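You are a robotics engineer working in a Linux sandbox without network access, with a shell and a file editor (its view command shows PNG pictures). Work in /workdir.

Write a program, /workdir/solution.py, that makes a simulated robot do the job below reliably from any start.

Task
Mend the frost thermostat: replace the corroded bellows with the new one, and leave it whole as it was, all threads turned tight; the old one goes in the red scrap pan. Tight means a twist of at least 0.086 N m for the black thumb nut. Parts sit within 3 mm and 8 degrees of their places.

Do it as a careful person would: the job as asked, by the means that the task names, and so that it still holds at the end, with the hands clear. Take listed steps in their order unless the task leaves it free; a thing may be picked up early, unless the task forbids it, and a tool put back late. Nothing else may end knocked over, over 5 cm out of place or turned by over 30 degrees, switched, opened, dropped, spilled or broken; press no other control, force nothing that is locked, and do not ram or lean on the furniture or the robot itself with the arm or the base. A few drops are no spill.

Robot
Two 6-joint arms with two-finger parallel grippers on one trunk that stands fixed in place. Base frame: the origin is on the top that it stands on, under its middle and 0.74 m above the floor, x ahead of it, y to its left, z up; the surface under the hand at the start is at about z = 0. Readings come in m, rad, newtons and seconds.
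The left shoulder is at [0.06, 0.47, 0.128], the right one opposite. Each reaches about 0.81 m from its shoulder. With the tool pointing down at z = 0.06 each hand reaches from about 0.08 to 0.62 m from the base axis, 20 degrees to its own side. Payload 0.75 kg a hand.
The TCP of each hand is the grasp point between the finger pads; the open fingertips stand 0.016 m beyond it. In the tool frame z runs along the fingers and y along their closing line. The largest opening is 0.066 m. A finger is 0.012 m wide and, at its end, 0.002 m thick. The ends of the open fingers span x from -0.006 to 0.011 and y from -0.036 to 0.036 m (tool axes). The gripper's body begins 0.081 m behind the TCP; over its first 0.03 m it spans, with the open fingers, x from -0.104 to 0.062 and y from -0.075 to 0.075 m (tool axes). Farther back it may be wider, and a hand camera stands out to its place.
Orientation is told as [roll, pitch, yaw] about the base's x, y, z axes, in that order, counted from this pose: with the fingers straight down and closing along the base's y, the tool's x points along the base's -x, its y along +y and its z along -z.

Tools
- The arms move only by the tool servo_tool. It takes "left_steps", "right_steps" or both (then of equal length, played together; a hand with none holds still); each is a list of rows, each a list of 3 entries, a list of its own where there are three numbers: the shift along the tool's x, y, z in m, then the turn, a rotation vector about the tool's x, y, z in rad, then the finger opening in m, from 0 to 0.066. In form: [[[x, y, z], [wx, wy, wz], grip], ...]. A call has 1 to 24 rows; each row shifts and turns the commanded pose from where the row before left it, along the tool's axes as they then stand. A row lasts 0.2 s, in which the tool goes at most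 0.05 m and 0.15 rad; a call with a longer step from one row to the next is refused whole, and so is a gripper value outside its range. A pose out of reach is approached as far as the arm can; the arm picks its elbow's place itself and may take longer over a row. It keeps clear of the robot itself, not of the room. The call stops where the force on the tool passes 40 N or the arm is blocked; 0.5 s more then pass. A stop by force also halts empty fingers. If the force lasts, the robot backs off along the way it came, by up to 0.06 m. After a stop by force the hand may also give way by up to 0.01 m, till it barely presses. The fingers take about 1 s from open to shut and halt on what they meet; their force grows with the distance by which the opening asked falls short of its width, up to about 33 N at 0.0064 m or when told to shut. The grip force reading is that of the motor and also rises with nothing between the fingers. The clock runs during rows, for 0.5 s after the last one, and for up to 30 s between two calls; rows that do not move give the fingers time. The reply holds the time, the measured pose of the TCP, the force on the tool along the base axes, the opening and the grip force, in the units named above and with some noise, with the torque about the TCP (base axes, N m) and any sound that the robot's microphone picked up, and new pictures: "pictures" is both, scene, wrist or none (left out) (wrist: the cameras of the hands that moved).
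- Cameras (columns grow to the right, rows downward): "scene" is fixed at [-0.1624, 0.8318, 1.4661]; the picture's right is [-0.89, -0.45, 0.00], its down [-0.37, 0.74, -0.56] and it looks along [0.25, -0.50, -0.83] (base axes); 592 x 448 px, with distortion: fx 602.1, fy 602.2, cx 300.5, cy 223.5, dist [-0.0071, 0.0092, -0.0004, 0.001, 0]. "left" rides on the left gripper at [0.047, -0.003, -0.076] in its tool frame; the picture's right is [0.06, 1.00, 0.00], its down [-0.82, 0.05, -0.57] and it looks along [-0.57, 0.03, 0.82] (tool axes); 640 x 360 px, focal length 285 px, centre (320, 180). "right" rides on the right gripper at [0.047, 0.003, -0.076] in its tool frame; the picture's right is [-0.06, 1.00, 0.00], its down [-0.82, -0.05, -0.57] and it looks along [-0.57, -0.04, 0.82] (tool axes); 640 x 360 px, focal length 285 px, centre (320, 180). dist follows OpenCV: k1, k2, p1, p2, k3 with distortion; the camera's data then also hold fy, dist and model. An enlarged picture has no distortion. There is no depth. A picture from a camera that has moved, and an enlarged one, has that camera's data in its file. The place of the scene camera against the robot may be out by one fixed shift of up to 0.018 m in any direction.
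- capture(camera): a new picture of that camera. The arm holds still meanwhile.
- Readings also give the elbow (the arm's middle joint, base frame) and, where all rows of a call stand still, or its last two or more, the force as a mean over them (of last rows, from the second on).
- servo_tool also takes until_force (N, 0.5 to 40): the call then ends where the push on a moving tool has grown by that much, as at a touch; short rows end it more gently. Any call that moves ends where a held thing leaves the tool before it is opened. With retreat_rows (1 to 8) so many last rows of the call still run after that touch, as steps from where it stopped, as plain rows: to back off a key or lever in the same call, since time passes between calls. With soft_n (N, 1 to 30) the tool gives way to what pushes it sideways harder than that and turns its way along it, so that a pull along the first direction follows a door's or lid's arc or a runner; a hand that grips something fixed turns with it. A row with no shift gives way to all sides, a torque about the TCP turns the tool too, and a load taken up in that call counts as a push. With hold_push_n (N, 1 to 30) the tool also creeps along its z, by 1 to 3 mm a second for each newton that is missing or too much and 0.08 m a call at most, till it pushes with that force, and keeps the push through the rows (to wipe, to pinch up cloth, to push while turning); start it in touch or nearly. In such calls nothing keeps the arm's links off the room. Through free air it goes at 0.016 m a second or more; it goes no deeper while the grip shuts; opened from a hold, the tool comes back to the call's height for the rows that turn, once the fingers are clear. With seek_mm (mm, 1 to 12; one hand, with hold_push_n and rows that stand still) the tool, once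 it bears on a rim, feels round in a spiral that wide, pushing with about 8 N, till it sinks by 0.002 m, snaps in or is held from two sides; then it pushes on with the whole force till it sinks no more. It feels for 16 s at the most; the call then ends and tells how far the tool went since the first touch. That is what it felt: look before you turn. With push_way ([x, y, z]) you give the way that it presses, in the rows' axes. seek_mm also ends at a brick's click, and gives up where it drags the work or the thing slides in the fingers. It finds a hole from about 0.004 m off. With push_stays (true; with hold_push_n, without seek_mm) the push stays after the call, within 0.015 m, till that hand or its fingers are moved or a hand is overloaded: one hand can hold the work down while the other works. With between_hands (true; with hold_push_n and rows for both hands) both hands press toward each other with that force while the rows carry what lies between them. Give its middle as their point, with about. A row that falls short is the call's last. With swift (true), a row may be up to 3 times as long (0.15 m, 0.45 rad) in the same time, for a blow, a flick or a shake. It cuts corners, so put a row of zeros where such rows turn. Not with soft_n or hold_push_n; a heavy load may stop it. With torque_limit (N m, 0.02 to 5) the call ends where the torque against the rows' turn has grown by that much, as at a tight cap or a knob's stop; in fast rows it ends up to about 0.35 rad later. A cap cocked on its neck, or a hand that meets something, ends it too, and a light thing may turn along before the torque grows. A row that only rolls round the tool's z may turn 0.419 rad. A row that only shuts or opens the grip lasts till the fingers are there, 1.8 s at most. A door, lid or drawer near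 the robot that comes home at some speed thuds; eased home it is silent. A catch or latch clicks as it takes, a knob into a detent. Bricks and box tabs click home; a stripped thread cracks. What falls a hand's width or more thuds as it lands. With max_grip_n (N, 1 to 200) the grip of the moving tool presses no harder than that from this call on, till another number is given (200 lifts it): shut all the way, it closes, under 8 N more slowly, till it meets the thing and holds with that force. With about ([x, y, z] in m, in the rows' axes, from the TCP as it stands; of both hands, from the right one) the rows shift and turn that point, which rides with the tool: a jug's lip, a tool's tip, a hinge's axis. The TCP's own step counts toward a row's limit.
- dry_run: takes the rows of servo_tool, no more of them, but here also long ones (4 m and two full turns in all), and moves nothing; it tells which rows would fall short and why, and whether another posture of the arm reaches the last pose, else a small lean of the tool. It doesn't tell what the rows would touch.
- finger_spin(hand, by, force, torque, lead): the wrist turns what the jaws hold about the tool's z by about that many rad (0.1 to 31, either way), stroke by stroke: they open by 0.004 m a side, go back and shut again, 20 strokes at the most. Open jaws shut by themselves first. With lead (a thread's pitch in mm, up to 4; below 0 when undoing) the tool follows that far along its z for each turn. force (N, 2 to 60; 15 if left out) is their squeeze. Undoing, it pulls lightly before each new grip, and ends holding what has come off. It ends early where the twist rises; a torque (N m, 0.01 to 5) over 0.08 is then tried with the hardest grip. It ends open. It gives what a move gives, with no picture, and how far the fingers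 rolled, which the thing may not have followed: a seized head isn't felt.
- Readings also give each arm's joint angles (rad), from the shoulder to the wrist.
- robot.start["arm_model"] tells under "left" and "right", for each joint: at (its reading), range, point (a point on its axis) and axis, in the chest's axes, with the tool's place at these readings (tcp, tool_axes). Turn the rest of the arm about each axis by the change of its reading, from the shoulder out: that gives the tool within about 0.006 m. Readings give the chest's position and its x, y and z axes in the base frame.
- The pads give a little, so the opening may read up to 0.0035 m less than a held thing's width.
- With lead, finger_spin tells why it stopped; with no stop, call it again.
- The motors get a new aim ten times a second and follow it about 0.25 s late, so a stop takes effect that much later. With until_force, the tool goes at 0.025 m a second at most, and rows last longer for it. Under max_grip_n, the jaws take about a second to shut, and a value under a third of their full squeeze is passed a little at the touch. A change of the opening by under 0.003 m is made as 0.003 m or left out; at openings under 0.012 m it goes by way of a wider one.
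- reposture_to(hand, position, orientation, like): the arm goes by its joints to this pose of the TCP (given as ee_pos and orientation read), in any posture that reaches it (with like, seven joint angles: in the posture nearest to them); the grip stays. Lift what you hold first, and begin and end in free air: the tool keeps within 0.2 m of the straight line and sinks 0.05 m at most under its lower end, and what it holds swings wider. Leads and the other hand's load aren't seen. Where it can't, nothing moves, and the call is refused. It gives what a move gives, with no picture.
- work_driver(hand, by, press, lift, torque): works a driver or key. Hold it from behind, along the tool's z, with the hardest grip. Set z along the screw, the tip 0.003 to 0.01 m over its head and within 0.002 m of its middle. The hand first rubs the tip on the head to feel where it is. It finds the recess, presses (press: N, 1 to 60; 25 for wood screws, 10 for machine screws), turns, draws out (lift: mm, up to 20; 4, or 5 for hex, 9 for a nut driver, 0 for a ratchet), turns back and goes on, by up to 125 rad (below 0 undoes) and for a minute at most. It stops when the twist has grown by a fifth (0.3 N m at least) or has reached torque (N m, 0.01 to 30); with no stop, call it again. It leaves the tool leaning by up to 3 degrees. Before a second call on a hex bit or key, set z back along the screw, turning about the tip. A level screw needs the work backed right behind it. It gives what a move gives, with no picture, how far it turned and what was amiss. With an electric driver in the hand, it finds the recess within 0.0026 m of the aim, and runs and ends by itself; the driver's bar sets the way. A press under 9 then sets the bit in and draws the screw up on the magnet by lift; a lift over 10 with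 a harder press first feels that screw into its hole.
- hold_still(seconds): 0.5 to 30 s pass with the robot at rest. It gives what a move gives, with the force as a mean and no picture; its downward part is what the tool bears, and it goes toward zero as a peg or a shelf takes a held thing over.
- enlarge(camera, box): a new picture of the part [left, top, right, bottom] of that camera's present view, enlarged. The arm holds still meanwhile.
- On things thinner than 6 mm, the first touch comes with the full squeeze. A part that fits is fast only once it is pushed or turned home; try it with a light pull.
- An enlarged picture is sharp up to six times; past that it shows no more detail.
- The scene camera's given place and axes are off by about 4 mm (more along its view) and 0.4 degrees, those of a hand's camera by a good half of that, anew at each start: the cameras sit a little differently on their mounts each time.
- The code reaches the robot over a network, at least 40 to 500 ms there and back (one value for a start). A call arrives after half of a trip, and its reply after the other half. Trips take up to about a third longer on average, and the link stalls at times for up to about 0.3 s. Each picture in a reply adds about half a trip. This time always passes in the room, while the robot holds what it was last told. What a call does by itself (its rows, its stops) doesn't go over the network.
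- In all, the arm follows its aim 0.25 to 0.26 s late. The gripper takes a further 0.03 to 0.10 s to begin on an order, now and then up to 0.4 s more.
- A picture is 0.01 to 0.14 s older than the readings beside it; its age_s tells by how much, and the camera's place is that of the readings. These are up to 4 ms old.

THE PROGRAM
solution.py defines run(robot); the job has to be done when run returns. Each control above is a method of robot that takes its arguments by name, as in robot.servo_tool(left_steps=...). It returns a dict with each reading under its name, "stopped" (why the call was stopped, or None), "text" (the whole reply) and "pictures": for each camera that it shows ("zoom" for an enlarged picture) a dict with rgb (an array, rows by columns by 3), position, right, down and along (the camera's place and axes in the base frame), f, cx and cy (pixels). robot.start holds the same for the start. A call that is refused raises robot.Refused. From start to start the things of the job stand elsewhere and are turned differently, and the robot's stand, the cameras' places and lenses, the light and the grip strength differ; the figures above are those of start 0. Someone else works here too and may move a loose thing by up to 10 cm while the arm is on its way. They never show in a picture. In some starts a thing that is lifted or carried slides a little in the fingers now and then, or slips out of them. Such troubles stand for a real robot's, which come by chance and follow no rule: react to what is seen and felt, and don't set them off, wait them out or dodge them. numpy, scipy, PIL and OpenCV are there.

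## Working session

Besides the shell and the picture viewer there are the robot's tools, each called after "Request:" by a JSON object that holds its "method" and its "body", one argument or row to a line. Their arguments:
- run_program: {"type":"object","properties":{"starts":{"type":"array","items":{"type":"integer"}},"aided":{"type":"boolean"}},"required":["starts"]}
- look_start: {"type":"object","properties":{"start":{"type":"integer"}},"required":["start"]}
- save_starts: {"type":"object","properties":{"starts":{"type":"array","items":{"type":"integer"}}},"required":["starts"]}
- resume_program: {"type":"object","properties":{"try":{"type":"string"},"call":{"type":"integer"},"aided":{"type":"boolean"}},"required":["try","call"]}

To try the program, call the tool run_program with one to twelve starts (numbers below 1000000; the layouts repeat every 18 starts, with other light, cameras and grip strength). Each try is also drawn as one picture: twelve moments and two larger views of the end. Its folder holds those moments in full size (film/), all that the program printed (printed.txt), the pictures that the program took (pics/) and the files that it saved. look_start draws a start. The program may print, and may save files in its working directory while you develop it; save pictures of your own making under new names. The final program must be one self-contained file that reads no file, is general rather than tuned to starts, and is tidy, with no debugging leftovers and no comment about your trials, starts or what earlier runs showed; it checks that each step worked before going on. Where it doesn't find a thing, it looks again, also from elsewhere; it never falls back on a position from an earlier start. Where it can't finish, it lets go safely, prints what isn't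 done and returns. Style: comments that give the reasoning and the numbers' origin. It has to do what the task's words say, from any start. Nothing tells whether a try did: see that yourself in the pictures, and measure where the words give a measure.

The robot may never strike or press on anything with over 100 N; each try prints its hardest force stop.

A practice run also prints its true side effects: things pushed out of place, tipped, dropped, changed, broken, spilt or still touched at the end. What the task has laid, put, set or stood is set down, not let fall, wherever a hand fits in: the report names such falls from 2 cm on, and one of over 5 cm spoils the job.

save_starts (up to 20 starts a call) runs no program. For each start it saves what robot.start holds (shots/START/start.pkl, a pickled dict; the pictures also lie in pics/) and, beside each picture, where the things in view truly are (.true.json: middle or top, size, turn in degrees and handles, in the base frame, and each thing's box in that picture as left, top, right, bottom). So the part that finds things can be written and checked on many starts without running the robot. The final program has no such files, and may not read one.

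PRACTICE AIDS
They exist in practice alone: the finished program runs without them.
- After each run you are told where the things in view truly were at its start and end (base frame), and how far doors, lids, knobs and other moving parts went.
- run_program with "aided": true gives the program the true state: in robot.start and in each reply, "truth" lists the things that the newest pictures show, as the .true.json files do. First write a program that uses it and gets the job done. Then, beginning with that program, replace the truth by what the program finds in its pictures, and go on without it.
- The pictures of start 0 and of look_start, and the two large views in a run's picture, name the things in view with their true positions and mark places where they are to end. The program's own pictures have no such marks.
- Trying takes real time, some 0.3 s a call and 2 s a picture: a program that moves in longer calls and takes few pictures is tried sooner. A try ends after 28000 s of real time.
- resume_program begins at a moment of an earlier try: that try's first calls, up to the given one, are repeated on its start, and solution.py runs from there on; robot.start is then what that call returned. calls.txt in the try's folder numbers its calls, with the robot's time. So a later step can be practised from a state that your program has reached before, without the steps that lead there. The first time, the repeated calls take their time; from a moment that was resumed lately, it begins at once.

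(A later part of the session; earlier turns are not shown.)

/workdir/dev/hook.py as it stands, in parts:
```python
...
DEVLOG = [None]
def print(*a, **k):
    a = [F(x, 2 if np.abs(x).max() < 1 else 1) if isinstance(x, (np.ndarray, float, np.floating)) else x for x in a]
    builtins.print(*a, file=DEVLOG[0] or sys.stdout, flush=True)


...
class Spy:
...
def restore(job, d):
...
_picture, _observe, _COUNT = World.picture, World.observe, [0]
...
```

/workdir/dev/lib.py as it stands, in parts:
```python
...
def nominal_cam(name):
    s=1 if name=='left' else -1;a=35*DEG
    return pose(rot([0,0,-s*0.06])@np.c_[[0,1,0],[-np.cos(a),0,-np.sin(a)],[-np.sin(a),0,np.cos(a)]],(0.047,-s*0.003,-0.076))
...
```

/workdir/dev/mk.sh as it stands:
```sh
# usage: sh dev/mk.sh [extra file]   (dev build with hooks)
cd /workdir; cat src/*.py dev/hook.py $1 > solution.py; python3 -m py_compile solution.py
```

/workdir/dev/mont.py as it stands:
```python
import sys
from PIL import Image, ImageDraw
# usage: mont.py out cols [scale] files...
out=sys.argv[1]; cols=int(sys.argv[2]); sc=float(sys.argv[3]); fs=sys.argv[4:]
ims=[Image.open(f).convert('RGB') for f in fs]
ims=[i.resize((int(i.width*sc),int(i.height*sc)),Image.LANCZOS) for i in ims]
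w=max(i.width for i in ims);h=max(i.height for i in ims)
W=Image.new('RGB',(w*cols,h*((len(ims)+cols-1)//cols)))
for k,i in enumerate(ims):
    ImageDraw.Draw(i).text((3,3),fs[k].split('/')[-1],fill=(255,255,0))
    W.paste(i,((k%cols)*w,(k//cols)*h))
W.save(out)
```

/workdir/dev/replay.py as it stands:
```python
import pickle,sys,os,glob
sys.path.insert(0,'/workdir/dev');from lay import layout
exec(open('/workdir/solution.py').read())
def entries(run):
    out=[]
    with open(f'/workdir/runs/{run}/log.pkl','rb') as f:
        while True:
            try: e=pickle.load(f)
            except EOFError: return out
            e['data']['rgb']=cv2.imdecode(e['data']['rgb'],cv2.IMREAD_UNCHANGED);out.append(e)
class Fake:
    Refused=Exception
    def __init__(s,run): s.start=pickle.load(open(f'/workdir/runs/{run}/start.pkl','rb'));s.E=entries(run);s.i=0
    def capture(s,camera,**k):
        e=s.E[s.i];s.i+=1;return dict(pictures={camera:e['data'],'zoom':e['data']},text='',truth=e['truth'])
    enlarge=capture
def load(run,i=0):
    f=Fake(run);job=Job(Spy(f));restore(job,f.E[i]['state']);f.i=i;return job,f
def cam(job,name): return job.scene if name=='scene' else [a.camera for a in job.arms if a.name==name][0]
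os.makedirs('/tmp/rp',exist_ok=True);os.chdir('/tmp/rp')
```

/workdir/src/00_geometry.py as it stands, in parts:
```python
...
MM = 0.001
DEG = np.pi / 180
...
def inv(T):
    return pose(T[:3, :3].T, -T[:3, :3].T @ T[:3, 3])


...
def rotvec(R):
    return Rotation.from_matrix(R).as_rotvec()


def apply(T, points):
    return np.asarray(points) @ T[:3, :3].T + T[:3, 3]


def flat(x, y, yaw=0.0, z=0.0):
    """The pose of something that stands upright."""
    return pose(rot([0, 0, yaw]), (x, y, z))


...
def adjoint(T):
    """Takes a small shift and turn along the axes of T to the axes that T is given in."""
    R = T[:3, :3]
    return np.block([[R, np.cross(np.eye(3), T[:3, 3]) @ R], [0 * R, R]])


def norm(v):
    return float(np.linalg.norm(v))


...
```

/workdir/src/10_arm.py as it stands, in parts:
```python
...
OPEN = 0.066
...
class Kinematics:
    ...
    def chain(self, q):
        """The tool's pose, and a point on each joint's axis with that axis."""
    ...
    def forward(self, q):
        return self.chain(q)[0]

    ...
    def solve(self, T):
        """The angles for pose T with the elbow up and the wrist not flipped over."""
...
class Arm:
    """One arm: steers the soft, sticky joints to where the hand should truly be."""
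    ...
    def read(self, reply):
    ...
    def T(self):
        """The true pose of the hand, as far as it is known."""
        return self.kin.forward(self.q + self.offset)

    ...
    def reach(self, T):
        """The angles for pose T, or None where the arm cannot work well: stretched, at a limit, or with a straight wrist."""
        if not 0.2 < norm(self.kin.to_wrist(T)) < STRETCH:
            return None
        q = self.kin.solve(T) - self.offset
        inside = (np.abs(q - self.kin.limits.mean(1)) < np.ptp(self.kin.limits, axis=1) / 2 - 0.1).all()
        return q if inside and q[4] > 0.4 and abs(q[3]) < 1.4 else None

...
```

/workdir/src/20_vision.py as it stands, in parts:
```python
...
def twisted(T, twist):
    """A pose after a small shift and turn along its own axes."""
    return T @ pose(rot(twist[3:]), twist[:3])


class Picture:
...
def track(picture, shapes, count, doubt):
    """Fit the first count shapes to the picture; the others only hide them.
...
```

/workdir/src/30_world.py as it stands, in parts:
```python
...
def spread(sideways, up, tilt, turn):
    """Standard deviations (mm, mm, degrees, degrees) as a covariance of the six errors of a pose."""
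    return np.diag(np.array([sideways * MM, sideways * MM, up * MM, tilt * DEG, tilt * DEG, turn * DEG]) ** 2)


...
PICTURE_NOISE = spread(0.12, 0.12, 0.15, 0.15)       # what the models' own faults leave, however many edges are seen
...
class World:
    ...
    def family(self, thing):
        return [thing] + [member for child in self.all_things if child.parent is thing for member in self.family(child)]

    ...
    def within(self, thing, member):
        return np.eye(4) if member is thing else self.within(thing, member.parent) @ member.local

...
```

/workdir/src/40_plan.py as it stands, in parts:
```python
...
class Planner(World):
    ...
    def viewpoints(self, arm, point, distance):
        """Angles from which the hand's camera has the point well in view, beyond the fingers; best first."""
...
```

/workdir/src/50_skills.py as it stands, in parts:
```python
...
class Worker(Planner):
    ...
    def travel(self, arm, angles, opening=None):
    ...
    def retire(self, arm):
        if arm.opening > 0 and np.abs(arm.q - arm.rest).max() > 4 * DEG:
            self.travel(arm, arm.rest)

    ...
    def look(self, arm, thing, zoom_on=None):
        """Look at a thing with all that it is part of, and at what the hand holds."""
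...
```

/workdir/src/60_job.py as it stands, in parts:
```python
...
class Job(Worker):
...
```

```bash
cd /workdir/runs/035_start13; cut -c1-170 dev.txt | grep -v "^  File\|^    [a-z~^]" | head -130
```

```text
MARK 7 call 301 t 646.1
STEP 7 put the old bellows in the pan real 0
  p1 c303 r thermo 0.86 n=206 d=-0.2,0.9,2.7 0.4 e 8,-9 -0
  p2 c312 r bellow 0.85 n=81 d=-0.4,0.3,-1.3 0.5 e 1,-6 -1
  p2 c312 r pan FAIL 0.12 n=180 d=0.0,-0.0,0.0 0.0 e 17,-30 174
  p2 c312 r pan FAIL 0.08 n=188 d=0.0,-0.0,0.0 0.0 e 17,-30 174
   TROUBLE the scrap pan is not where it was
  p5 c317 l pan 0.80 n=214 d=-7.9,2.3,5.4 0.6 e 10,-1 178
  p6 c319 r bellow 0.76 n=81 d=-0.1,-0.0,0.0 0.2 e 1,-7 -1
  p6 c319 r pan 0.93 n=215 d=-7.8,10.3,4.1 2.1 e 3,-6 179
  p7 c321 r bellow 0.85 n=80 d=0.1,-0.0,0.3 0.2 e 4,-4 -2
  p8 c331 r bellow 0.89 n=77 d=-0.3,1.1,-8.5 0.4 e 5,-3 -1
MARK 8 call 331 t 701.7
STEP 8 seat the new bellows real 47
  p9 c334 l bellow 0.88 n=68 d=-7.7,-6.0,-5.8 0.9 e 2,-13 76
  p10 c336 l bellow 0.91 n=100 d=-0.7,-0.2,-0.3 0.2 e 2,-13 76
  p11 c343 l bellow 0.87 n=116 d=-0.2,-0.2,-2.8 0.3 e 5,-5 76
  p11 c343 l thermo FAIL 0.33 n=74 d=0.0,-0.0,0.0 0.0 e 9,-9 -1
  p11 c343 l thermo 0.58 n=92 d=1.3,-3.4,-0.3 0.8 e 7,-7 -0
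   align 0.7,-2.3,9.9 -2.2,-1.3,-0.3
  p12 c350 l bellow 0.86 n=113 d=0.3,-0.0,-0.2 0.3 e 6,-3 78
  p12 c350 l thermo FAIL 0.51 n=54 d=0.0,-0.0,0.0 0.0 e 7,-7 -0
  p12 c350 l thermo FAIL 0.51 n=53 d=0.0,-0.0,0.0 0.0 e 7,-7 -0
   TROUBLE the thermostat is not where it was
  p15 c354 s thermo 0.74 n=109 d=-0.9,-2.0,1.3 0.2 e 5,-10 -2
  p16 c357 l bellow 0.86 n=112 d=0.1,-0.0,-0.0 0.1 e 6,-4 78
  p16 c357 l thermo FAIL 0.51 n=53 d=-0.0,-0.0,0.0 0.0 e 5,-10 -2
  p16 c357 l thermo FAIL 0.51 n=53 d=-0.0,-0.0,0.0 0.0 e 5,-10 -2
   TROUBLE the thermostat is not where it was
  p18 c360 r thermo 0.87 n=224 d=-2.2,-1.6,-3.3 1.6 e 4,0 -3
  p19 c363 l bellow 0.86 n=109 d=0.0,-0.0,-0.1 0.1 e 6,-4 77
  p19 c363 l thermo FAIL 0.50 n=53 d=0.0,-0.0,0.0 0.0 e 4,0 -3
  p19 c363 l thermo FAIL 0.50 n=53 d=0.0,-0.0,0.0 0.0 e 4,0 -3
   TROUBLE the thermostat is not where it was
  p23 c369 r thermo FAIL 0.34 n=154 d=-0.0,0.0,-0.0 0.0 e 8,6 -9
  p24 c371 r thermo 0.91 n=237 d=2.1,0.6,1.8 3.1 e 2,7 -2
  p25 c374 l bellow 0.85 n=108 d=0.0,-0.0,-0.0 0.1 e 6,-4 78
  p25 c374 l thermo FAIL 0.51 n=51 d=-0.0,0.0,-0.0 0.0 e 2,7 -2
  p25 c374 l thermo FAIL 0.51 n=51 d=-0.0,0.0,-0.0 0.0 e 2,7 -2
   TROUBLE the thermostat is not where it was
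  p27 c377 r thermo 0.93 n=202 d=1.7,-1.1,-1.6 4.0 e 4,5 -4
  p28 c380 l bellow 0.85 n=110 d=0.0,-0.0,-0.0 0.1 e 6,-3 78
  p28 c380 l thermo FAIL 0.48 n=50 d=-0.0,-0.0,0.0 0.0 e 4,5 -4
  p28 c380 l thermo FAIL 0.49 n=51 d=-0.0,-0.0,0.0 0.0 e 4,5 -4
   TROUBLE the thermostat is not where it was
  p30 c383 r thermo 0.92 n=262 d=-5.2,2.2,1.8 1.0 e 14,2 -4
  p31 c386 l bellow 0.86 n=112 d=0.0,-0.0,-0.0 0.1 e 6,-3 78
  p31 c386 l thermo FAIL 0.46 n=49 d=0.0,0.0,0.0 0.0 e 14,2 -4
  p31 c386 l thermo FAIL 0.45 n=49 d=0.0,0.0,0.0 0.0 e 14,2 -4
   TROUBLE the thermostat is not where it was
Traceback (most recent call last):
<run_path>.Lost: the thermostat is not where it was

END calls 386 pictures 31 real 143
```

```bash
cd /workdir/runs/035_start13; python3 ../../dev/mont.py /tmp/m.png 2 0.7 v_011_left.jpg v_012_left.jpg v_008_right.jpg v_024_right.jpg
```

```text
(no output)
```

View /tmp/m.png

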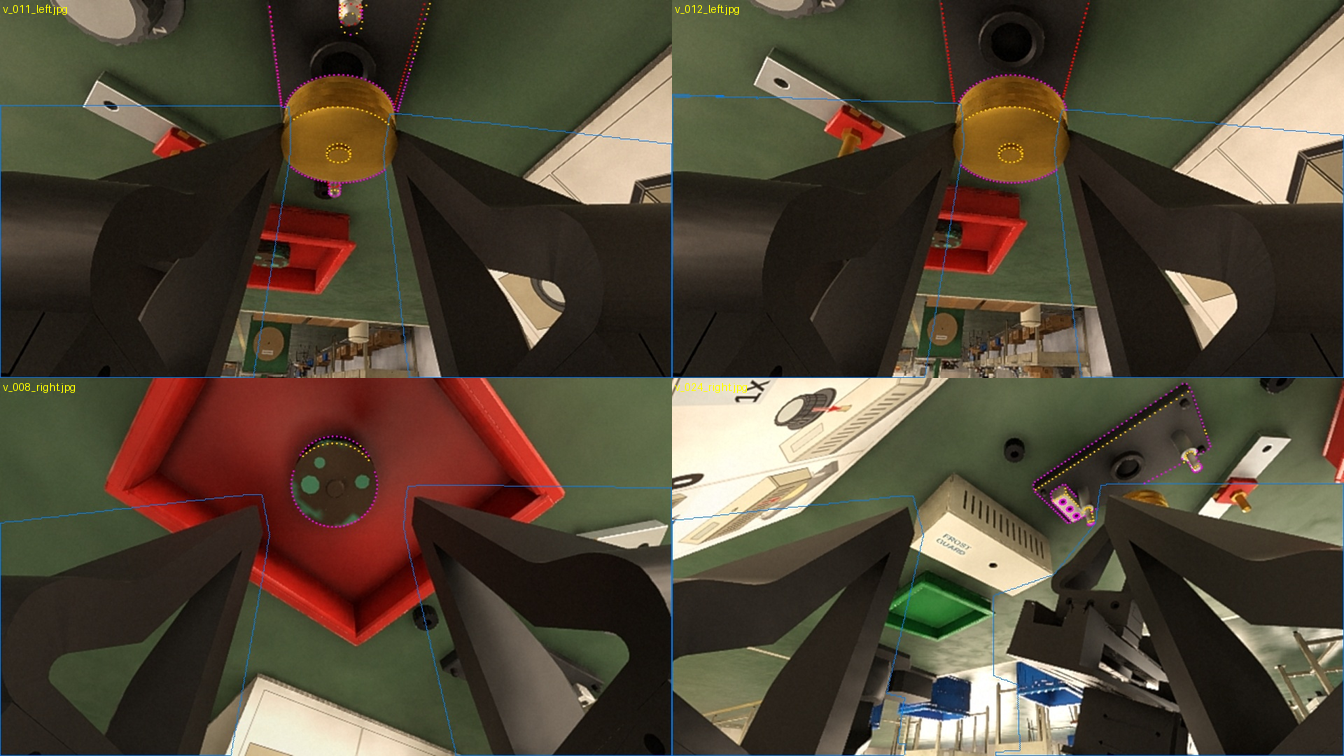

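```bash
cd /workdir; cat > /tmp/a.py <<'E'
exec(open('/workdir/dev/replay.py').read())
f=Fake('035_start13');job=Job(Spy(f))
for e in f.E[:12]:
    restore(job,e['state'])
    for th in (job.old,job.new):
        t=[t for t in e['truth'] if t['name']==th.name]
        if t and th.parent in job.arms: print(e['number'],e['call'],th.name,th.T[2,3]*1000,t[0]['foot_top_z'][0]*1000,th.parent.offset/DEG, th.parent.kin.forward(th.parent.q)[2,3]*1000,th.parent.T[2,3]*1000,th.local[:3,3]*1000)
print([t for t in e['truth'] if 'pan' in t['name'] or 'tray' in t['name']])
E
python3 /tmp/a.py; sed -n '20,32p' runs/035_start13/calls.txt
```

```text
2 312 corroded bellows 51.6 55.0 -1.9,-1.5,1.8,2.3,-2.0,-2.6 78.5 76.2 2.7,0.0,24.6
3 313 corroded bellows 50.4 55.0 -1.9,-1.4,1.8,2.3,-2.1,-2.6 78.5 75.9 2.2,0.0,25.4
4 314 corroded bellows 50.4 54.0 -1.9,-1.4,1.8,2.3,-2.1,-2.6 78.5 75.9 2.2,0.0,25.4
5 317 corroded bellows 48.7 53.0 -1.9,-1.4,1.8,2.3,-2.1,-2.6 76.8 74.2 2.2,0.0,25.4
6 319 corroded bellows 51.2 56.0 -1.9,-1.4,1.8,2.3,-2.1,-2.6 79.0 76.6 2.2,0.0,25.4
7 321 corroded bellows 22.9 30.0 -1.2,0.3,1.1,1.4,-2.7,-0.1 54.3 48.2 2.2,0.1,25.4
11 343 new bellows 41.1 35.0 0.2,1.5,-2.5,-1.2,0.6,-0.8 67.0 66.0 7.5,0.0,23.9
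12 350 new bellows 48.7 46.0 -0.2,1.6,-2.4,-0.9,1.0,-0.3 77.5 74.8 8.1,-0.0,24.9
[{'name': 'red scrap pan', 'top': [0.24, -0.32, 0.004], 'size': [0.128, 0.108], 'yaw': -90.0}, {'name': 'scrap pan', 'centre': [0.24, -0.32, 0.015], 'size': [0.14, 0.12, 0.03], 'yaw': -90.0, 'tilt': 0, 'foot_top_z': [0.0, 0.03]}, {'name': 'spares tray', 'centre': [0.159, 0.18, 0.012], 'size': [0.13, 0.11, 0.024], 'yaw': -76.0, 'tilt': 0, 'foot_top_z': [0.0, 0.024]}]
20 65.0 s servo_tool
21 66.3 s servo_tool
22 66.5 s capture
23 68.4 s servo_tool
24 68.5 s capture
25 72.2 s servo_tool
26 73.9 s servo_tool
27 75.6 s servo_tool
28 77.1 s servo_tool
29 82.6 s servo_tool
30 84.9 s servo_tool
31 85.1 s capture
32 87.7 s servo_tool
```

```bash
cd /workdir; cat > dev/cal.py <<'E'
RESUME, FIRST, LAST = None, 0, 2
def extra(job):
    rng = np.random.default_rng(1)
    for arm in job.arms:
        job.retire(arm.other)
        for thing, n in ((job.plate, 9), (job.tray, 3), (job.pan, 3)):
            for k in range(n):
                views = job.viewpoints(arm, apply(thing.T, [0, 0, 0.03]), rng.choice([0.15, 0.2, 0.28]))
                if not views: continue
                T = views[int(rng.integers(len(views)))][1]
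                try:
                    job.travel(arm, arm.reach(T), OPEN)
                    job.look(arm, thing)
                except Trouble as e: print("T", e)
E
sh dev/mk.sh dev/cal.py; cd runs/035_start13;  python3 ../../dev/mont.py /tmp/m.png 2 0.8 v_006_right.jpg ../034_start13/v_007_left.jpg
```

```text
(no output)
```

View /tmp/m.png

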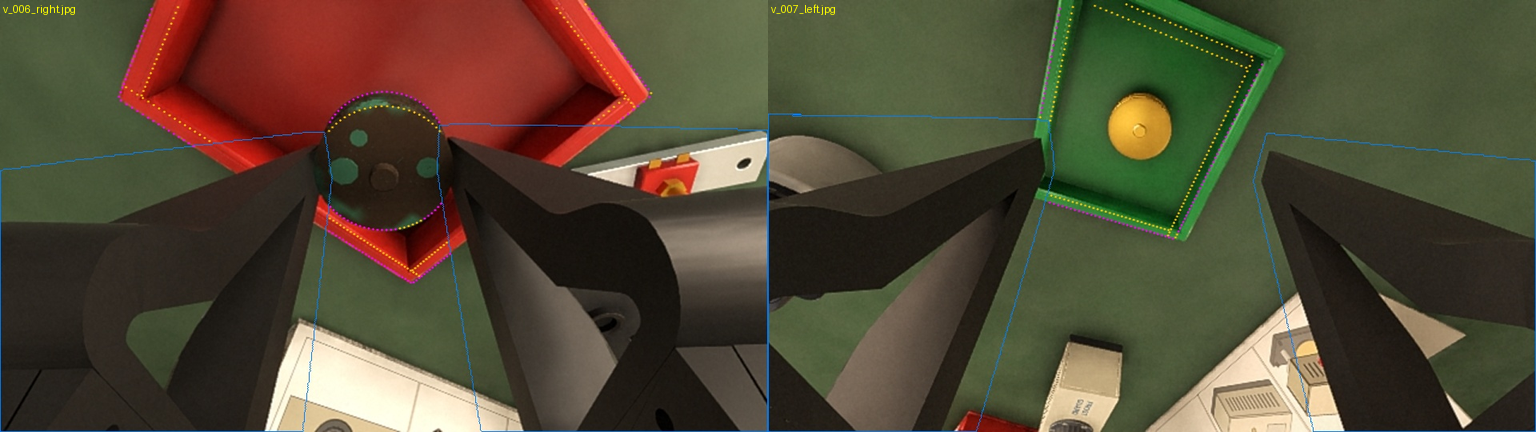

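Request:
{"method": "run_program", "body": {
  "starts": [31,57],
  "aided": true
}}

```text
start 31: the program ran to its end; ended at 222 s after 86 calls; force stops 0; side effects: none; picture: runs/036_start31/film.png
truly, at the start (base frame, m): thermostat wall plate middle [0.26, -0.099, 0.025], turned -76.0 degrees; new bellows middle [0.159, 0.18, 0.015], turned -76.0 degrees; vented cover middle [0.26, -0.099, 0.034], turned -76.0 degrees; temperature knob middle [0.262, -0.107, 0.067], turned -76.0 degrees; red scrap pan top [0.24, -0.32, 0.004], turned -90.0 degrees; leaflet middle [0.477, -0.041, 0.133], turned -85.0 degrees; scrap pan middle [0.24, -0.32, 0.015], turned -90.0 degrees; spares tray middle [0.159, 0.18, 0.012], turned -76.0 degrees
truly, at the end (base frame, m): thermostat wall plate middle [0.26, -0.099, 0.025], turned -76.0 degrees; new bellows middle [0.159, 0.18, 0.015], turned -76.0 degrees; vented cover middle [0.26, -0.099, 0.034], turned -76.0 degrees; temperature knob middle [0.262, -0.107, 0.067], turned -76.0 degrees; red scrap pan top [0.24, -0.32, 0.004], turned -90.0 degrees; scrap pan middle [0.24, -0.32, 0.015], turned -90.0 degrees; spares tray middle [0.159, 0.18, 0.012], turned -76.0 degrees; leaflet middle [0.477, -0.041, 0.133], turned -85.0 degrees

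start 57: the program ran to its end; ended at 217 s after 83 calls; force stops 0; side effects: none; picture: runs/036_start57/film.png
truly, at the start (base frame, m): thermostat wall plate middle [0.317, 0.005, 0.025], turned -64.0 degrees; new bellows middle [0.353, 0.205, 0.015], turned -57.0 degrees; vented cover middle [0.317, 0.005, 0.034], turned -64.0 degrees; temperature knob middle [0.321, -0.002, 0.067], turned -64.0 degrees; red scrap pan top [0.29, -0.32, 0.004], turned -90.0 degrees; spares tray middle [0.353, 0.205, 0.012], turned -57.0 degrees; scrap pan middle [0.29, -0.32, 0.015], turned -90.0 degrees; leaflet middle [0.643, 0.056, 0.133], turned -91.0 degrees
truly, at the end (base frame, m): thermostat wall plate middle [0.317, 0.005, 0.025], turned -64.0 degrees; new bellows middle [0.353, 0.205, 0.015], turned -57.0 degrees; vented cover middle [0.317, 0.005, 0.034], turned -64.0 degrees; temperature knob middle [0.321, -0.002, 0.067], turned -64.0 degrees; red scrap pan top [0.29, -0.32, 0.004], turned -90.0 degrees; scrap pan middle [0.29, -0.32, 0.015], turned -90.0 degrees; spares tray middle [0.353, 0.205, 0.012], turned -57.0 degrees
```

```bash
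cd /workdir; cat > dev/cal2.py <<'E'
exec(open('/workdir/dev/replay.py').read())
from scipy.optimize import least_squares
import builtins;P_=builtins.print
DEVLOG[0]=open('/dev/null','w')
def measure(run):
    f=Fake(run);job=Job(Spy(f));out=[]
    truth={t['name']:t for e in f.E for t in e['truth']}
    for i,e in enumerate(f.E):
        if e['camera']=='scene':continue
        st=f.E[min(i+1,len(f.E)-1)]['state']
        for th,name in ((job.plate,'vented cover'),(job.new,'new bellows')):
            restore(job,st)
            if th.local is None: continue
            for k,arm in enumerate(job.arms): arm.q,arm.width=e['state']['nodes'][k]['q'],e['state']['nodes'][k]['width']
            f.i=i;c=cam(job,e['camera']);p=_picture(job,c);M=inv(c.T)@th.T
            if norm(M[:3,3])>.42: continue
            for d in (spread(6,6,2,2),spread(1.5,1.5,1,1),spread(1.5,1.5,1,1)):
                fam=job.family(th);loc=[job.within(th,m) for m in fam]
                G=np.vstack([adjoint(inv(l)) for l in loc])
                tw,info,sh=track(p,[(m.solids,M@l) for m,l in zip(fam,loc)]+[(o.solids,inv(c.T)@o.T) for o in job.things if o not in fam],len(fam),G@d@G.T+np.kron(np.eye(len(fam)),PICTURE_NOISE*.1))
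                M=twisted(M,tw[:6])
            if sh[-1]>.75:
                t=truth[name];out.append(dict(arm=e['camera'],q=c.parent.q.copy(),M=M,info=G.T@info@G,name=name,T=flat(*t['centre'][:2],t['yaw']*DEG,.004 if th is job.new else 0),n=e['number']))
    job0=Job(Spy(f));return out,{a.name:(a.kin,a.camera.local) for a in job0.arms}
R={r:measure(r) for r in sys.argv[1:]}
pickle.dump({r:(o,{k:(v[0].__dict__,v[1]) for k,v in a.items()}) for r,(o,a) in R.items()},open('/workdir/dev/cal.pkl','wb'))
P_({r:len(o) for r,(o,a) in R.items()})
E
python3 dev/cal2.py 036_start31 036_start57
cat > dev/cal3.py <<'E'
exec(open('/workdir/dev/lib.py').read())
from scipy.optimize import least_squares
R=pickle.load(open('/workdir/dev/cal.pkl','rb'))
def grav(kin,q):
    T,pts,ax=kin.chain(q)
    ms=[(0.8,(pts[1]+pts[2])/2,2),(0.7,(pts[2]+pts[4])/2,4),(0.15,pts[4],5),(0.7,T[:3,3]-.13*T[:3,2],6)]
    return np.array([sum(m*9.81*np.cross(c-pts[j],[0,0,-1])@ax[j] for m,c,n in ms if j<n) for j in range(6)])
for r,(obs,arms) in R.items():
  for name,(kd,mount) in arms.items():
    kin=Kinematics.__new__(Kinematics);kin.__dict__.update(kd);O=[o for o in obs if o['arm']==name]
    for mode in (0,1,2):
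        def errs(x,o):
            g=grav(kin,o['q'])
            C=kin.forward(o['q']+x[:6]*DEG+(mode>0)*x[12:18]*DEG*g+(mode>1)*x[19:25]*DEG*np.tanh(g/.03))@twisted(mount,x[6:12]*[MM,MM,MM,DEG,DEG,DEG])
            T=o['T']@flat(0,0,x[18]*DEG);D=inv(o['M'])@inv(C)@T
            if o['name']=='new bellows': return np.r_[D[:3,3],np.cross([0,0,1],D[:3,2])]
            return np.r_[D[:3,3],rotvec(D[:3,:3])]
        def res(x):
            out=[x[:6]/3,x[6:9]/2,x[9:12]/.3,x[12:18]/np.array([1,1,1,5,5,5]),x[18:19]/.3,x[19:25]/1]
            for o in O:
                S=np.linalg.inv(o['info']+np.eye(6)*1e-2)+np.diag(np.array([.4*MM]*3+[.15*DEG]*3)**2)
                out.append(np.linalg.solve(np.linalg.cholesky(S),errs(x,o)))
            return np.concatenate(out)
        s=least_squares(res,np.zeros(25));x=s.x
        E=np.array([errs(x,o) for o in O if o['name']!='new bellows'])/np.array([MM]*3+[DEG]*3)
        print(r,name,len(O),'mode',mode,'chi %.2f'%np.sqrt(2*s.cost/6/len(O)),'rms',np.sqrt((E**2).mean(0)),'\n    off',x[:6],'mount',x[6:12],'comp',x[12:18] if mode else '',x[19:25] if mode>1 else '')
E
python3 dev/cal3.py
```

```text
{'036_start31': 30, '036_start57': 31}
036_start31 left 16 mode 0 chi 0.72 rms [0.69 0.37 0.85 0.21 0.28 0.09] 
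    off [ 0.27  0.13  0.08 -0.8  -0.06 -0.27] mount [ 0.32 -2.3   0.37 -0.13 -0.   -0.01] comp  
036_start31 left 16 mode 1 chi 0.59 rms [0.62 0.34 0.54 0.18 0.24 0.09] 
    off [ 0.29  0.59 -0.1  -0.85  0.01 -0.25] mount [ 0.57 -2.52 -0.29 -0.24 -0.04 -0.04] comp [ 0.   -0.04 -0.   -0.28  0.13 -0.02] 
036_start31 left 16 mode 2 chi 0.55 rms [0.49 0.36 0.48 0.19 0.24 0.11] 
    off [ 0.3   0.4  -0.34 -0.87 -0.03 -0.24] mount [ 0.51 -2.51 -0.05 -0.31 -0.05 -0.04] comp [-0.   -0.06  0.1   0.04 -0.32 -0.02] [-0.    0.26 -0.04  0.01  0.11 -0.03]
036_start31 right 14 mode 0 chi 1.47 rms [0.7  0.98 1.06 0.37 0.19 0.19] 
    off [ 0.03 -0.95  0.56  1.91 -1.24 -1.27] mount [ 1.73 -3.01  2.08 -0.09 -0.11 -0.13] comp  
036_start31 right 14 mode 1 chi 1.22 rms [0.47 0.67 0.81 0.36 0.26 0.17] 
    off [ 0.05 -1.4   0.25  1.81 -1.33 -1.23] mount [ 1.77 -2.72  1.76 -0.13 -0.06 -0.1 ] comp [-0.    0.08  0.12  0.96 -1.2   0.01] 
036_start31 right 14 mode 2 chi 1.21 rms [0.44 0.69 0.81 0.37 0.26 0.17] 
    off [ 0.05 -1.26  0.15  1.82 -1.34 -1.26] mount [ 1.75 -2.74  1.82 -0.12 -0.05 -0.09] comp [ 0.    0.07  0.15  1.   -1.64  0.01] [-0.   -0.14  0.02 -0.01  0.08  0.01]
036_start57 left 16 mode 0 chi 1.04 rms [0.85 0.57 1.13 0.39 0.54 0.2 ] 
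    off [ 0.1   0.07  0.09 -0.07 -0.25 -0.95] mount [-0.88 -1.47 -0.03 -0.24  0.16  0.14] comp  
036_start57 left 16 mode 1 chi 1.01 rms [0.78 0.62 0.99 0.38 0.52 0.19] 
    off [ 0.1   0.28  1.22 -0.08 -0.24 -0.92] mount [-0.95 -1.3  -0.17 -0.25  0.16  0.14] comp [-0.   -0.02 -0.34 -0.2  -0.   -0.01] 
036_start57 left 16 mode 2 chi 1.01 rms [0.76 0.59 0.97 0.38 0.52 0.2 ] 
    off [ 0.11  0.24  0.88 -0.1  -0.26 -0.91] mount [-0.98 -1.4  -0.13 -0.25  0.16  0.15] comp [ 0.   -0.02 -0.27  0.58  0.17 -0.01] [-0.    0.03  0.1  -0.17 -0.05 -0.01]
036_start57 right 15 mode 0 chi 1.16 rms [0.33 0.47 0.48 0.21 0.17 0.11] 
    off [-0.88 -0.39  0.08  2.57 -0.    0.77] mount [-2.33 -1.16  4.77 -0.2  -0.2  -0.08] comp  
036_start57 right 15 mode 1 chi 1.13 rms [0.31 0.35 0.43 0.19 0.19 0.13] 
    off [-0.87 -0.32 -0.28  2.62  0.04  0.78] mount [-2.46 -0.81  4.8  -0.26 -0.23 -0.1 ] comp [-0.   -0.01  0.11  0.71 -0.41 -0.  ] 
036_start57 right 15 mode 2 chi 1.12 rms [0.3  0.32 0.41 0.19 0.19 0.12] 
    off [-0.87 -0.3  -0.27  2.62 -0.01  0.79] mount [-2.44 -0.81  4.78 -0.23 -0.22 -0.09] comp [-0.   -0.01  0.13  1.15 -0.23  0.  ] [ 0.   -0.03 -0.03 -0.09 -0.04  0.  ]
```

```bash
cd /workdir; cat >> dev/cal3.py <<'E'
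        if mode==0:
            N=nominal_cam(name);d=lambda A:np.r_[(A-N)[:3,3]*1000,rotvec(N[:3,:3].T@A[:3,:3])/DEG]
            print('    told-nominal',d(mount),'fit-nominal',d(twisted(mount,x[6:12]*[MM,MM,MM,DEG,DEG,DEG])));break
E
python3 dev/cal3.py | grep -v off; python3 - <<'E'
exec(open('/workdir/dev/lib.py').read())
for s in range(8):
    st=pickle.load(open(f'/workdir/shots/{s}/start.pkl','rb'))
    for n in ('left','right'):
        a=Arm(None,n,st,st['arm_model'][n]);A=inv(a.T)@Picture(st['pictures'][n]).told;N=nominal_cam(n)
        print(s,n,np.r_[(A-N)[:3,3]*1000,rotvec(N[:3,:3].T@A[:3,:3])/DEG],st['pictures'][n]['f'],st['pictures'][n]['cx'],st['pictures'][n]['cy'])
E
```

```text
036_start31 left 16 mode 0 chi 0.72 rms [0.69 0.37 0.85 0.21 0.28 0.09] 
    told-nominal [-0.64  0.83  0.31 -0.03 -0.02  0.02] fit-nominal [ 1.05  1.04  1.94 -0.16 -0.03  0.01]
036_start31 right 14 mode 0 chi 1.47 rms [0.7  0.98 1.06 0.37 0.19 0.19] 
    told-nominal [ 0.21  0.6   0.14  0.03 -0.01  0.02] fit-nominal [ 1.37  2.41  3.57 -0.06 -0.12 -0.11]
036_start57 left 16 mode 0 chi 1.04 rms [0.85 0.57 1.13 0.39 0.54 0.2 ] 
    told-nominal [ 0.28  1.02  0.17 -0.11 -0.03  0.  ] fit-nominal [ 1.44  0.07  0.99 -0.36  0.12  0.14]
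036_start57 right 15 mode 0 chi 1.16 rms [0.33 0.47 0.48 0.21 0.17 0.11] 
    told-nominal [ 0.76  0.24  0.25 -0.1  -0.04  0.01] fit-nominal [-0.89 -2.2   4.82 -0.3  -0.24 -0.07]
0 left [-0.56  1.27  0.5   0.06  0.08 -0.08] 285.3 320.0 180.0
0 right [ 0.33  0.67 -0.03  0.04  0.02 -0.03] 285.3 320.0 180.0
1 left [-0.31 -0.49  0.34 -0.11 -0.08  0.  ] 285.3 320.0 180.0
1 right [-0.43 -0.31  0.19 -0.04 -0.04 -0.02] 285.3 320.0 180.0
2 left [-0.61 -0.67  0.18  0.05 -0.06 -0.05] 285.3 320.0 180.0
2 right [-0.3  -0.6  -0.02 -0.02 -0.06 -0.08] 285.3 320.0 180.0
3 left [-0.34  1.41  0.36 -0.11 -0.06 -0.01] 285.3 320.0 180.0
3 right [ 0.41  0.97 -0.06 -0.13  0.   -0.08] 285.3 320.0 180.0
4 left [ 0.92 -0.51  0.05 -0.11  0.03 -0.07] 285.3 320.0 180.0
4 right [ 0.3  -0.95  0.14 -0.1  -0.03 -0.03] 285.3 320.0 180.0
5 left [ 1.08 -0.85  0.21 -0.12  0.06 -0.  ] 285.3 320.0 180.0
5 right [-0.23 -1.21 -0.07 -0.13  0.08 -0.01] 285.3 320.0 180.0
6 left [-0.09 -0.42  0.24 -0.08  0.01  0.09] 285.3 320.0 180.0
6 right [-0.66 -0.23  0.25 -0.1   0.04  0.  ] 285.3 320.0 180.0
7 left [-0.86  0.08  0.36 -0.05  0.02  0.07] 285.3 320.0 180.0
7 right [-0.4   0.55  0.06 -0.09 -0.02  0.06] 285.3 320.0 180.0
```

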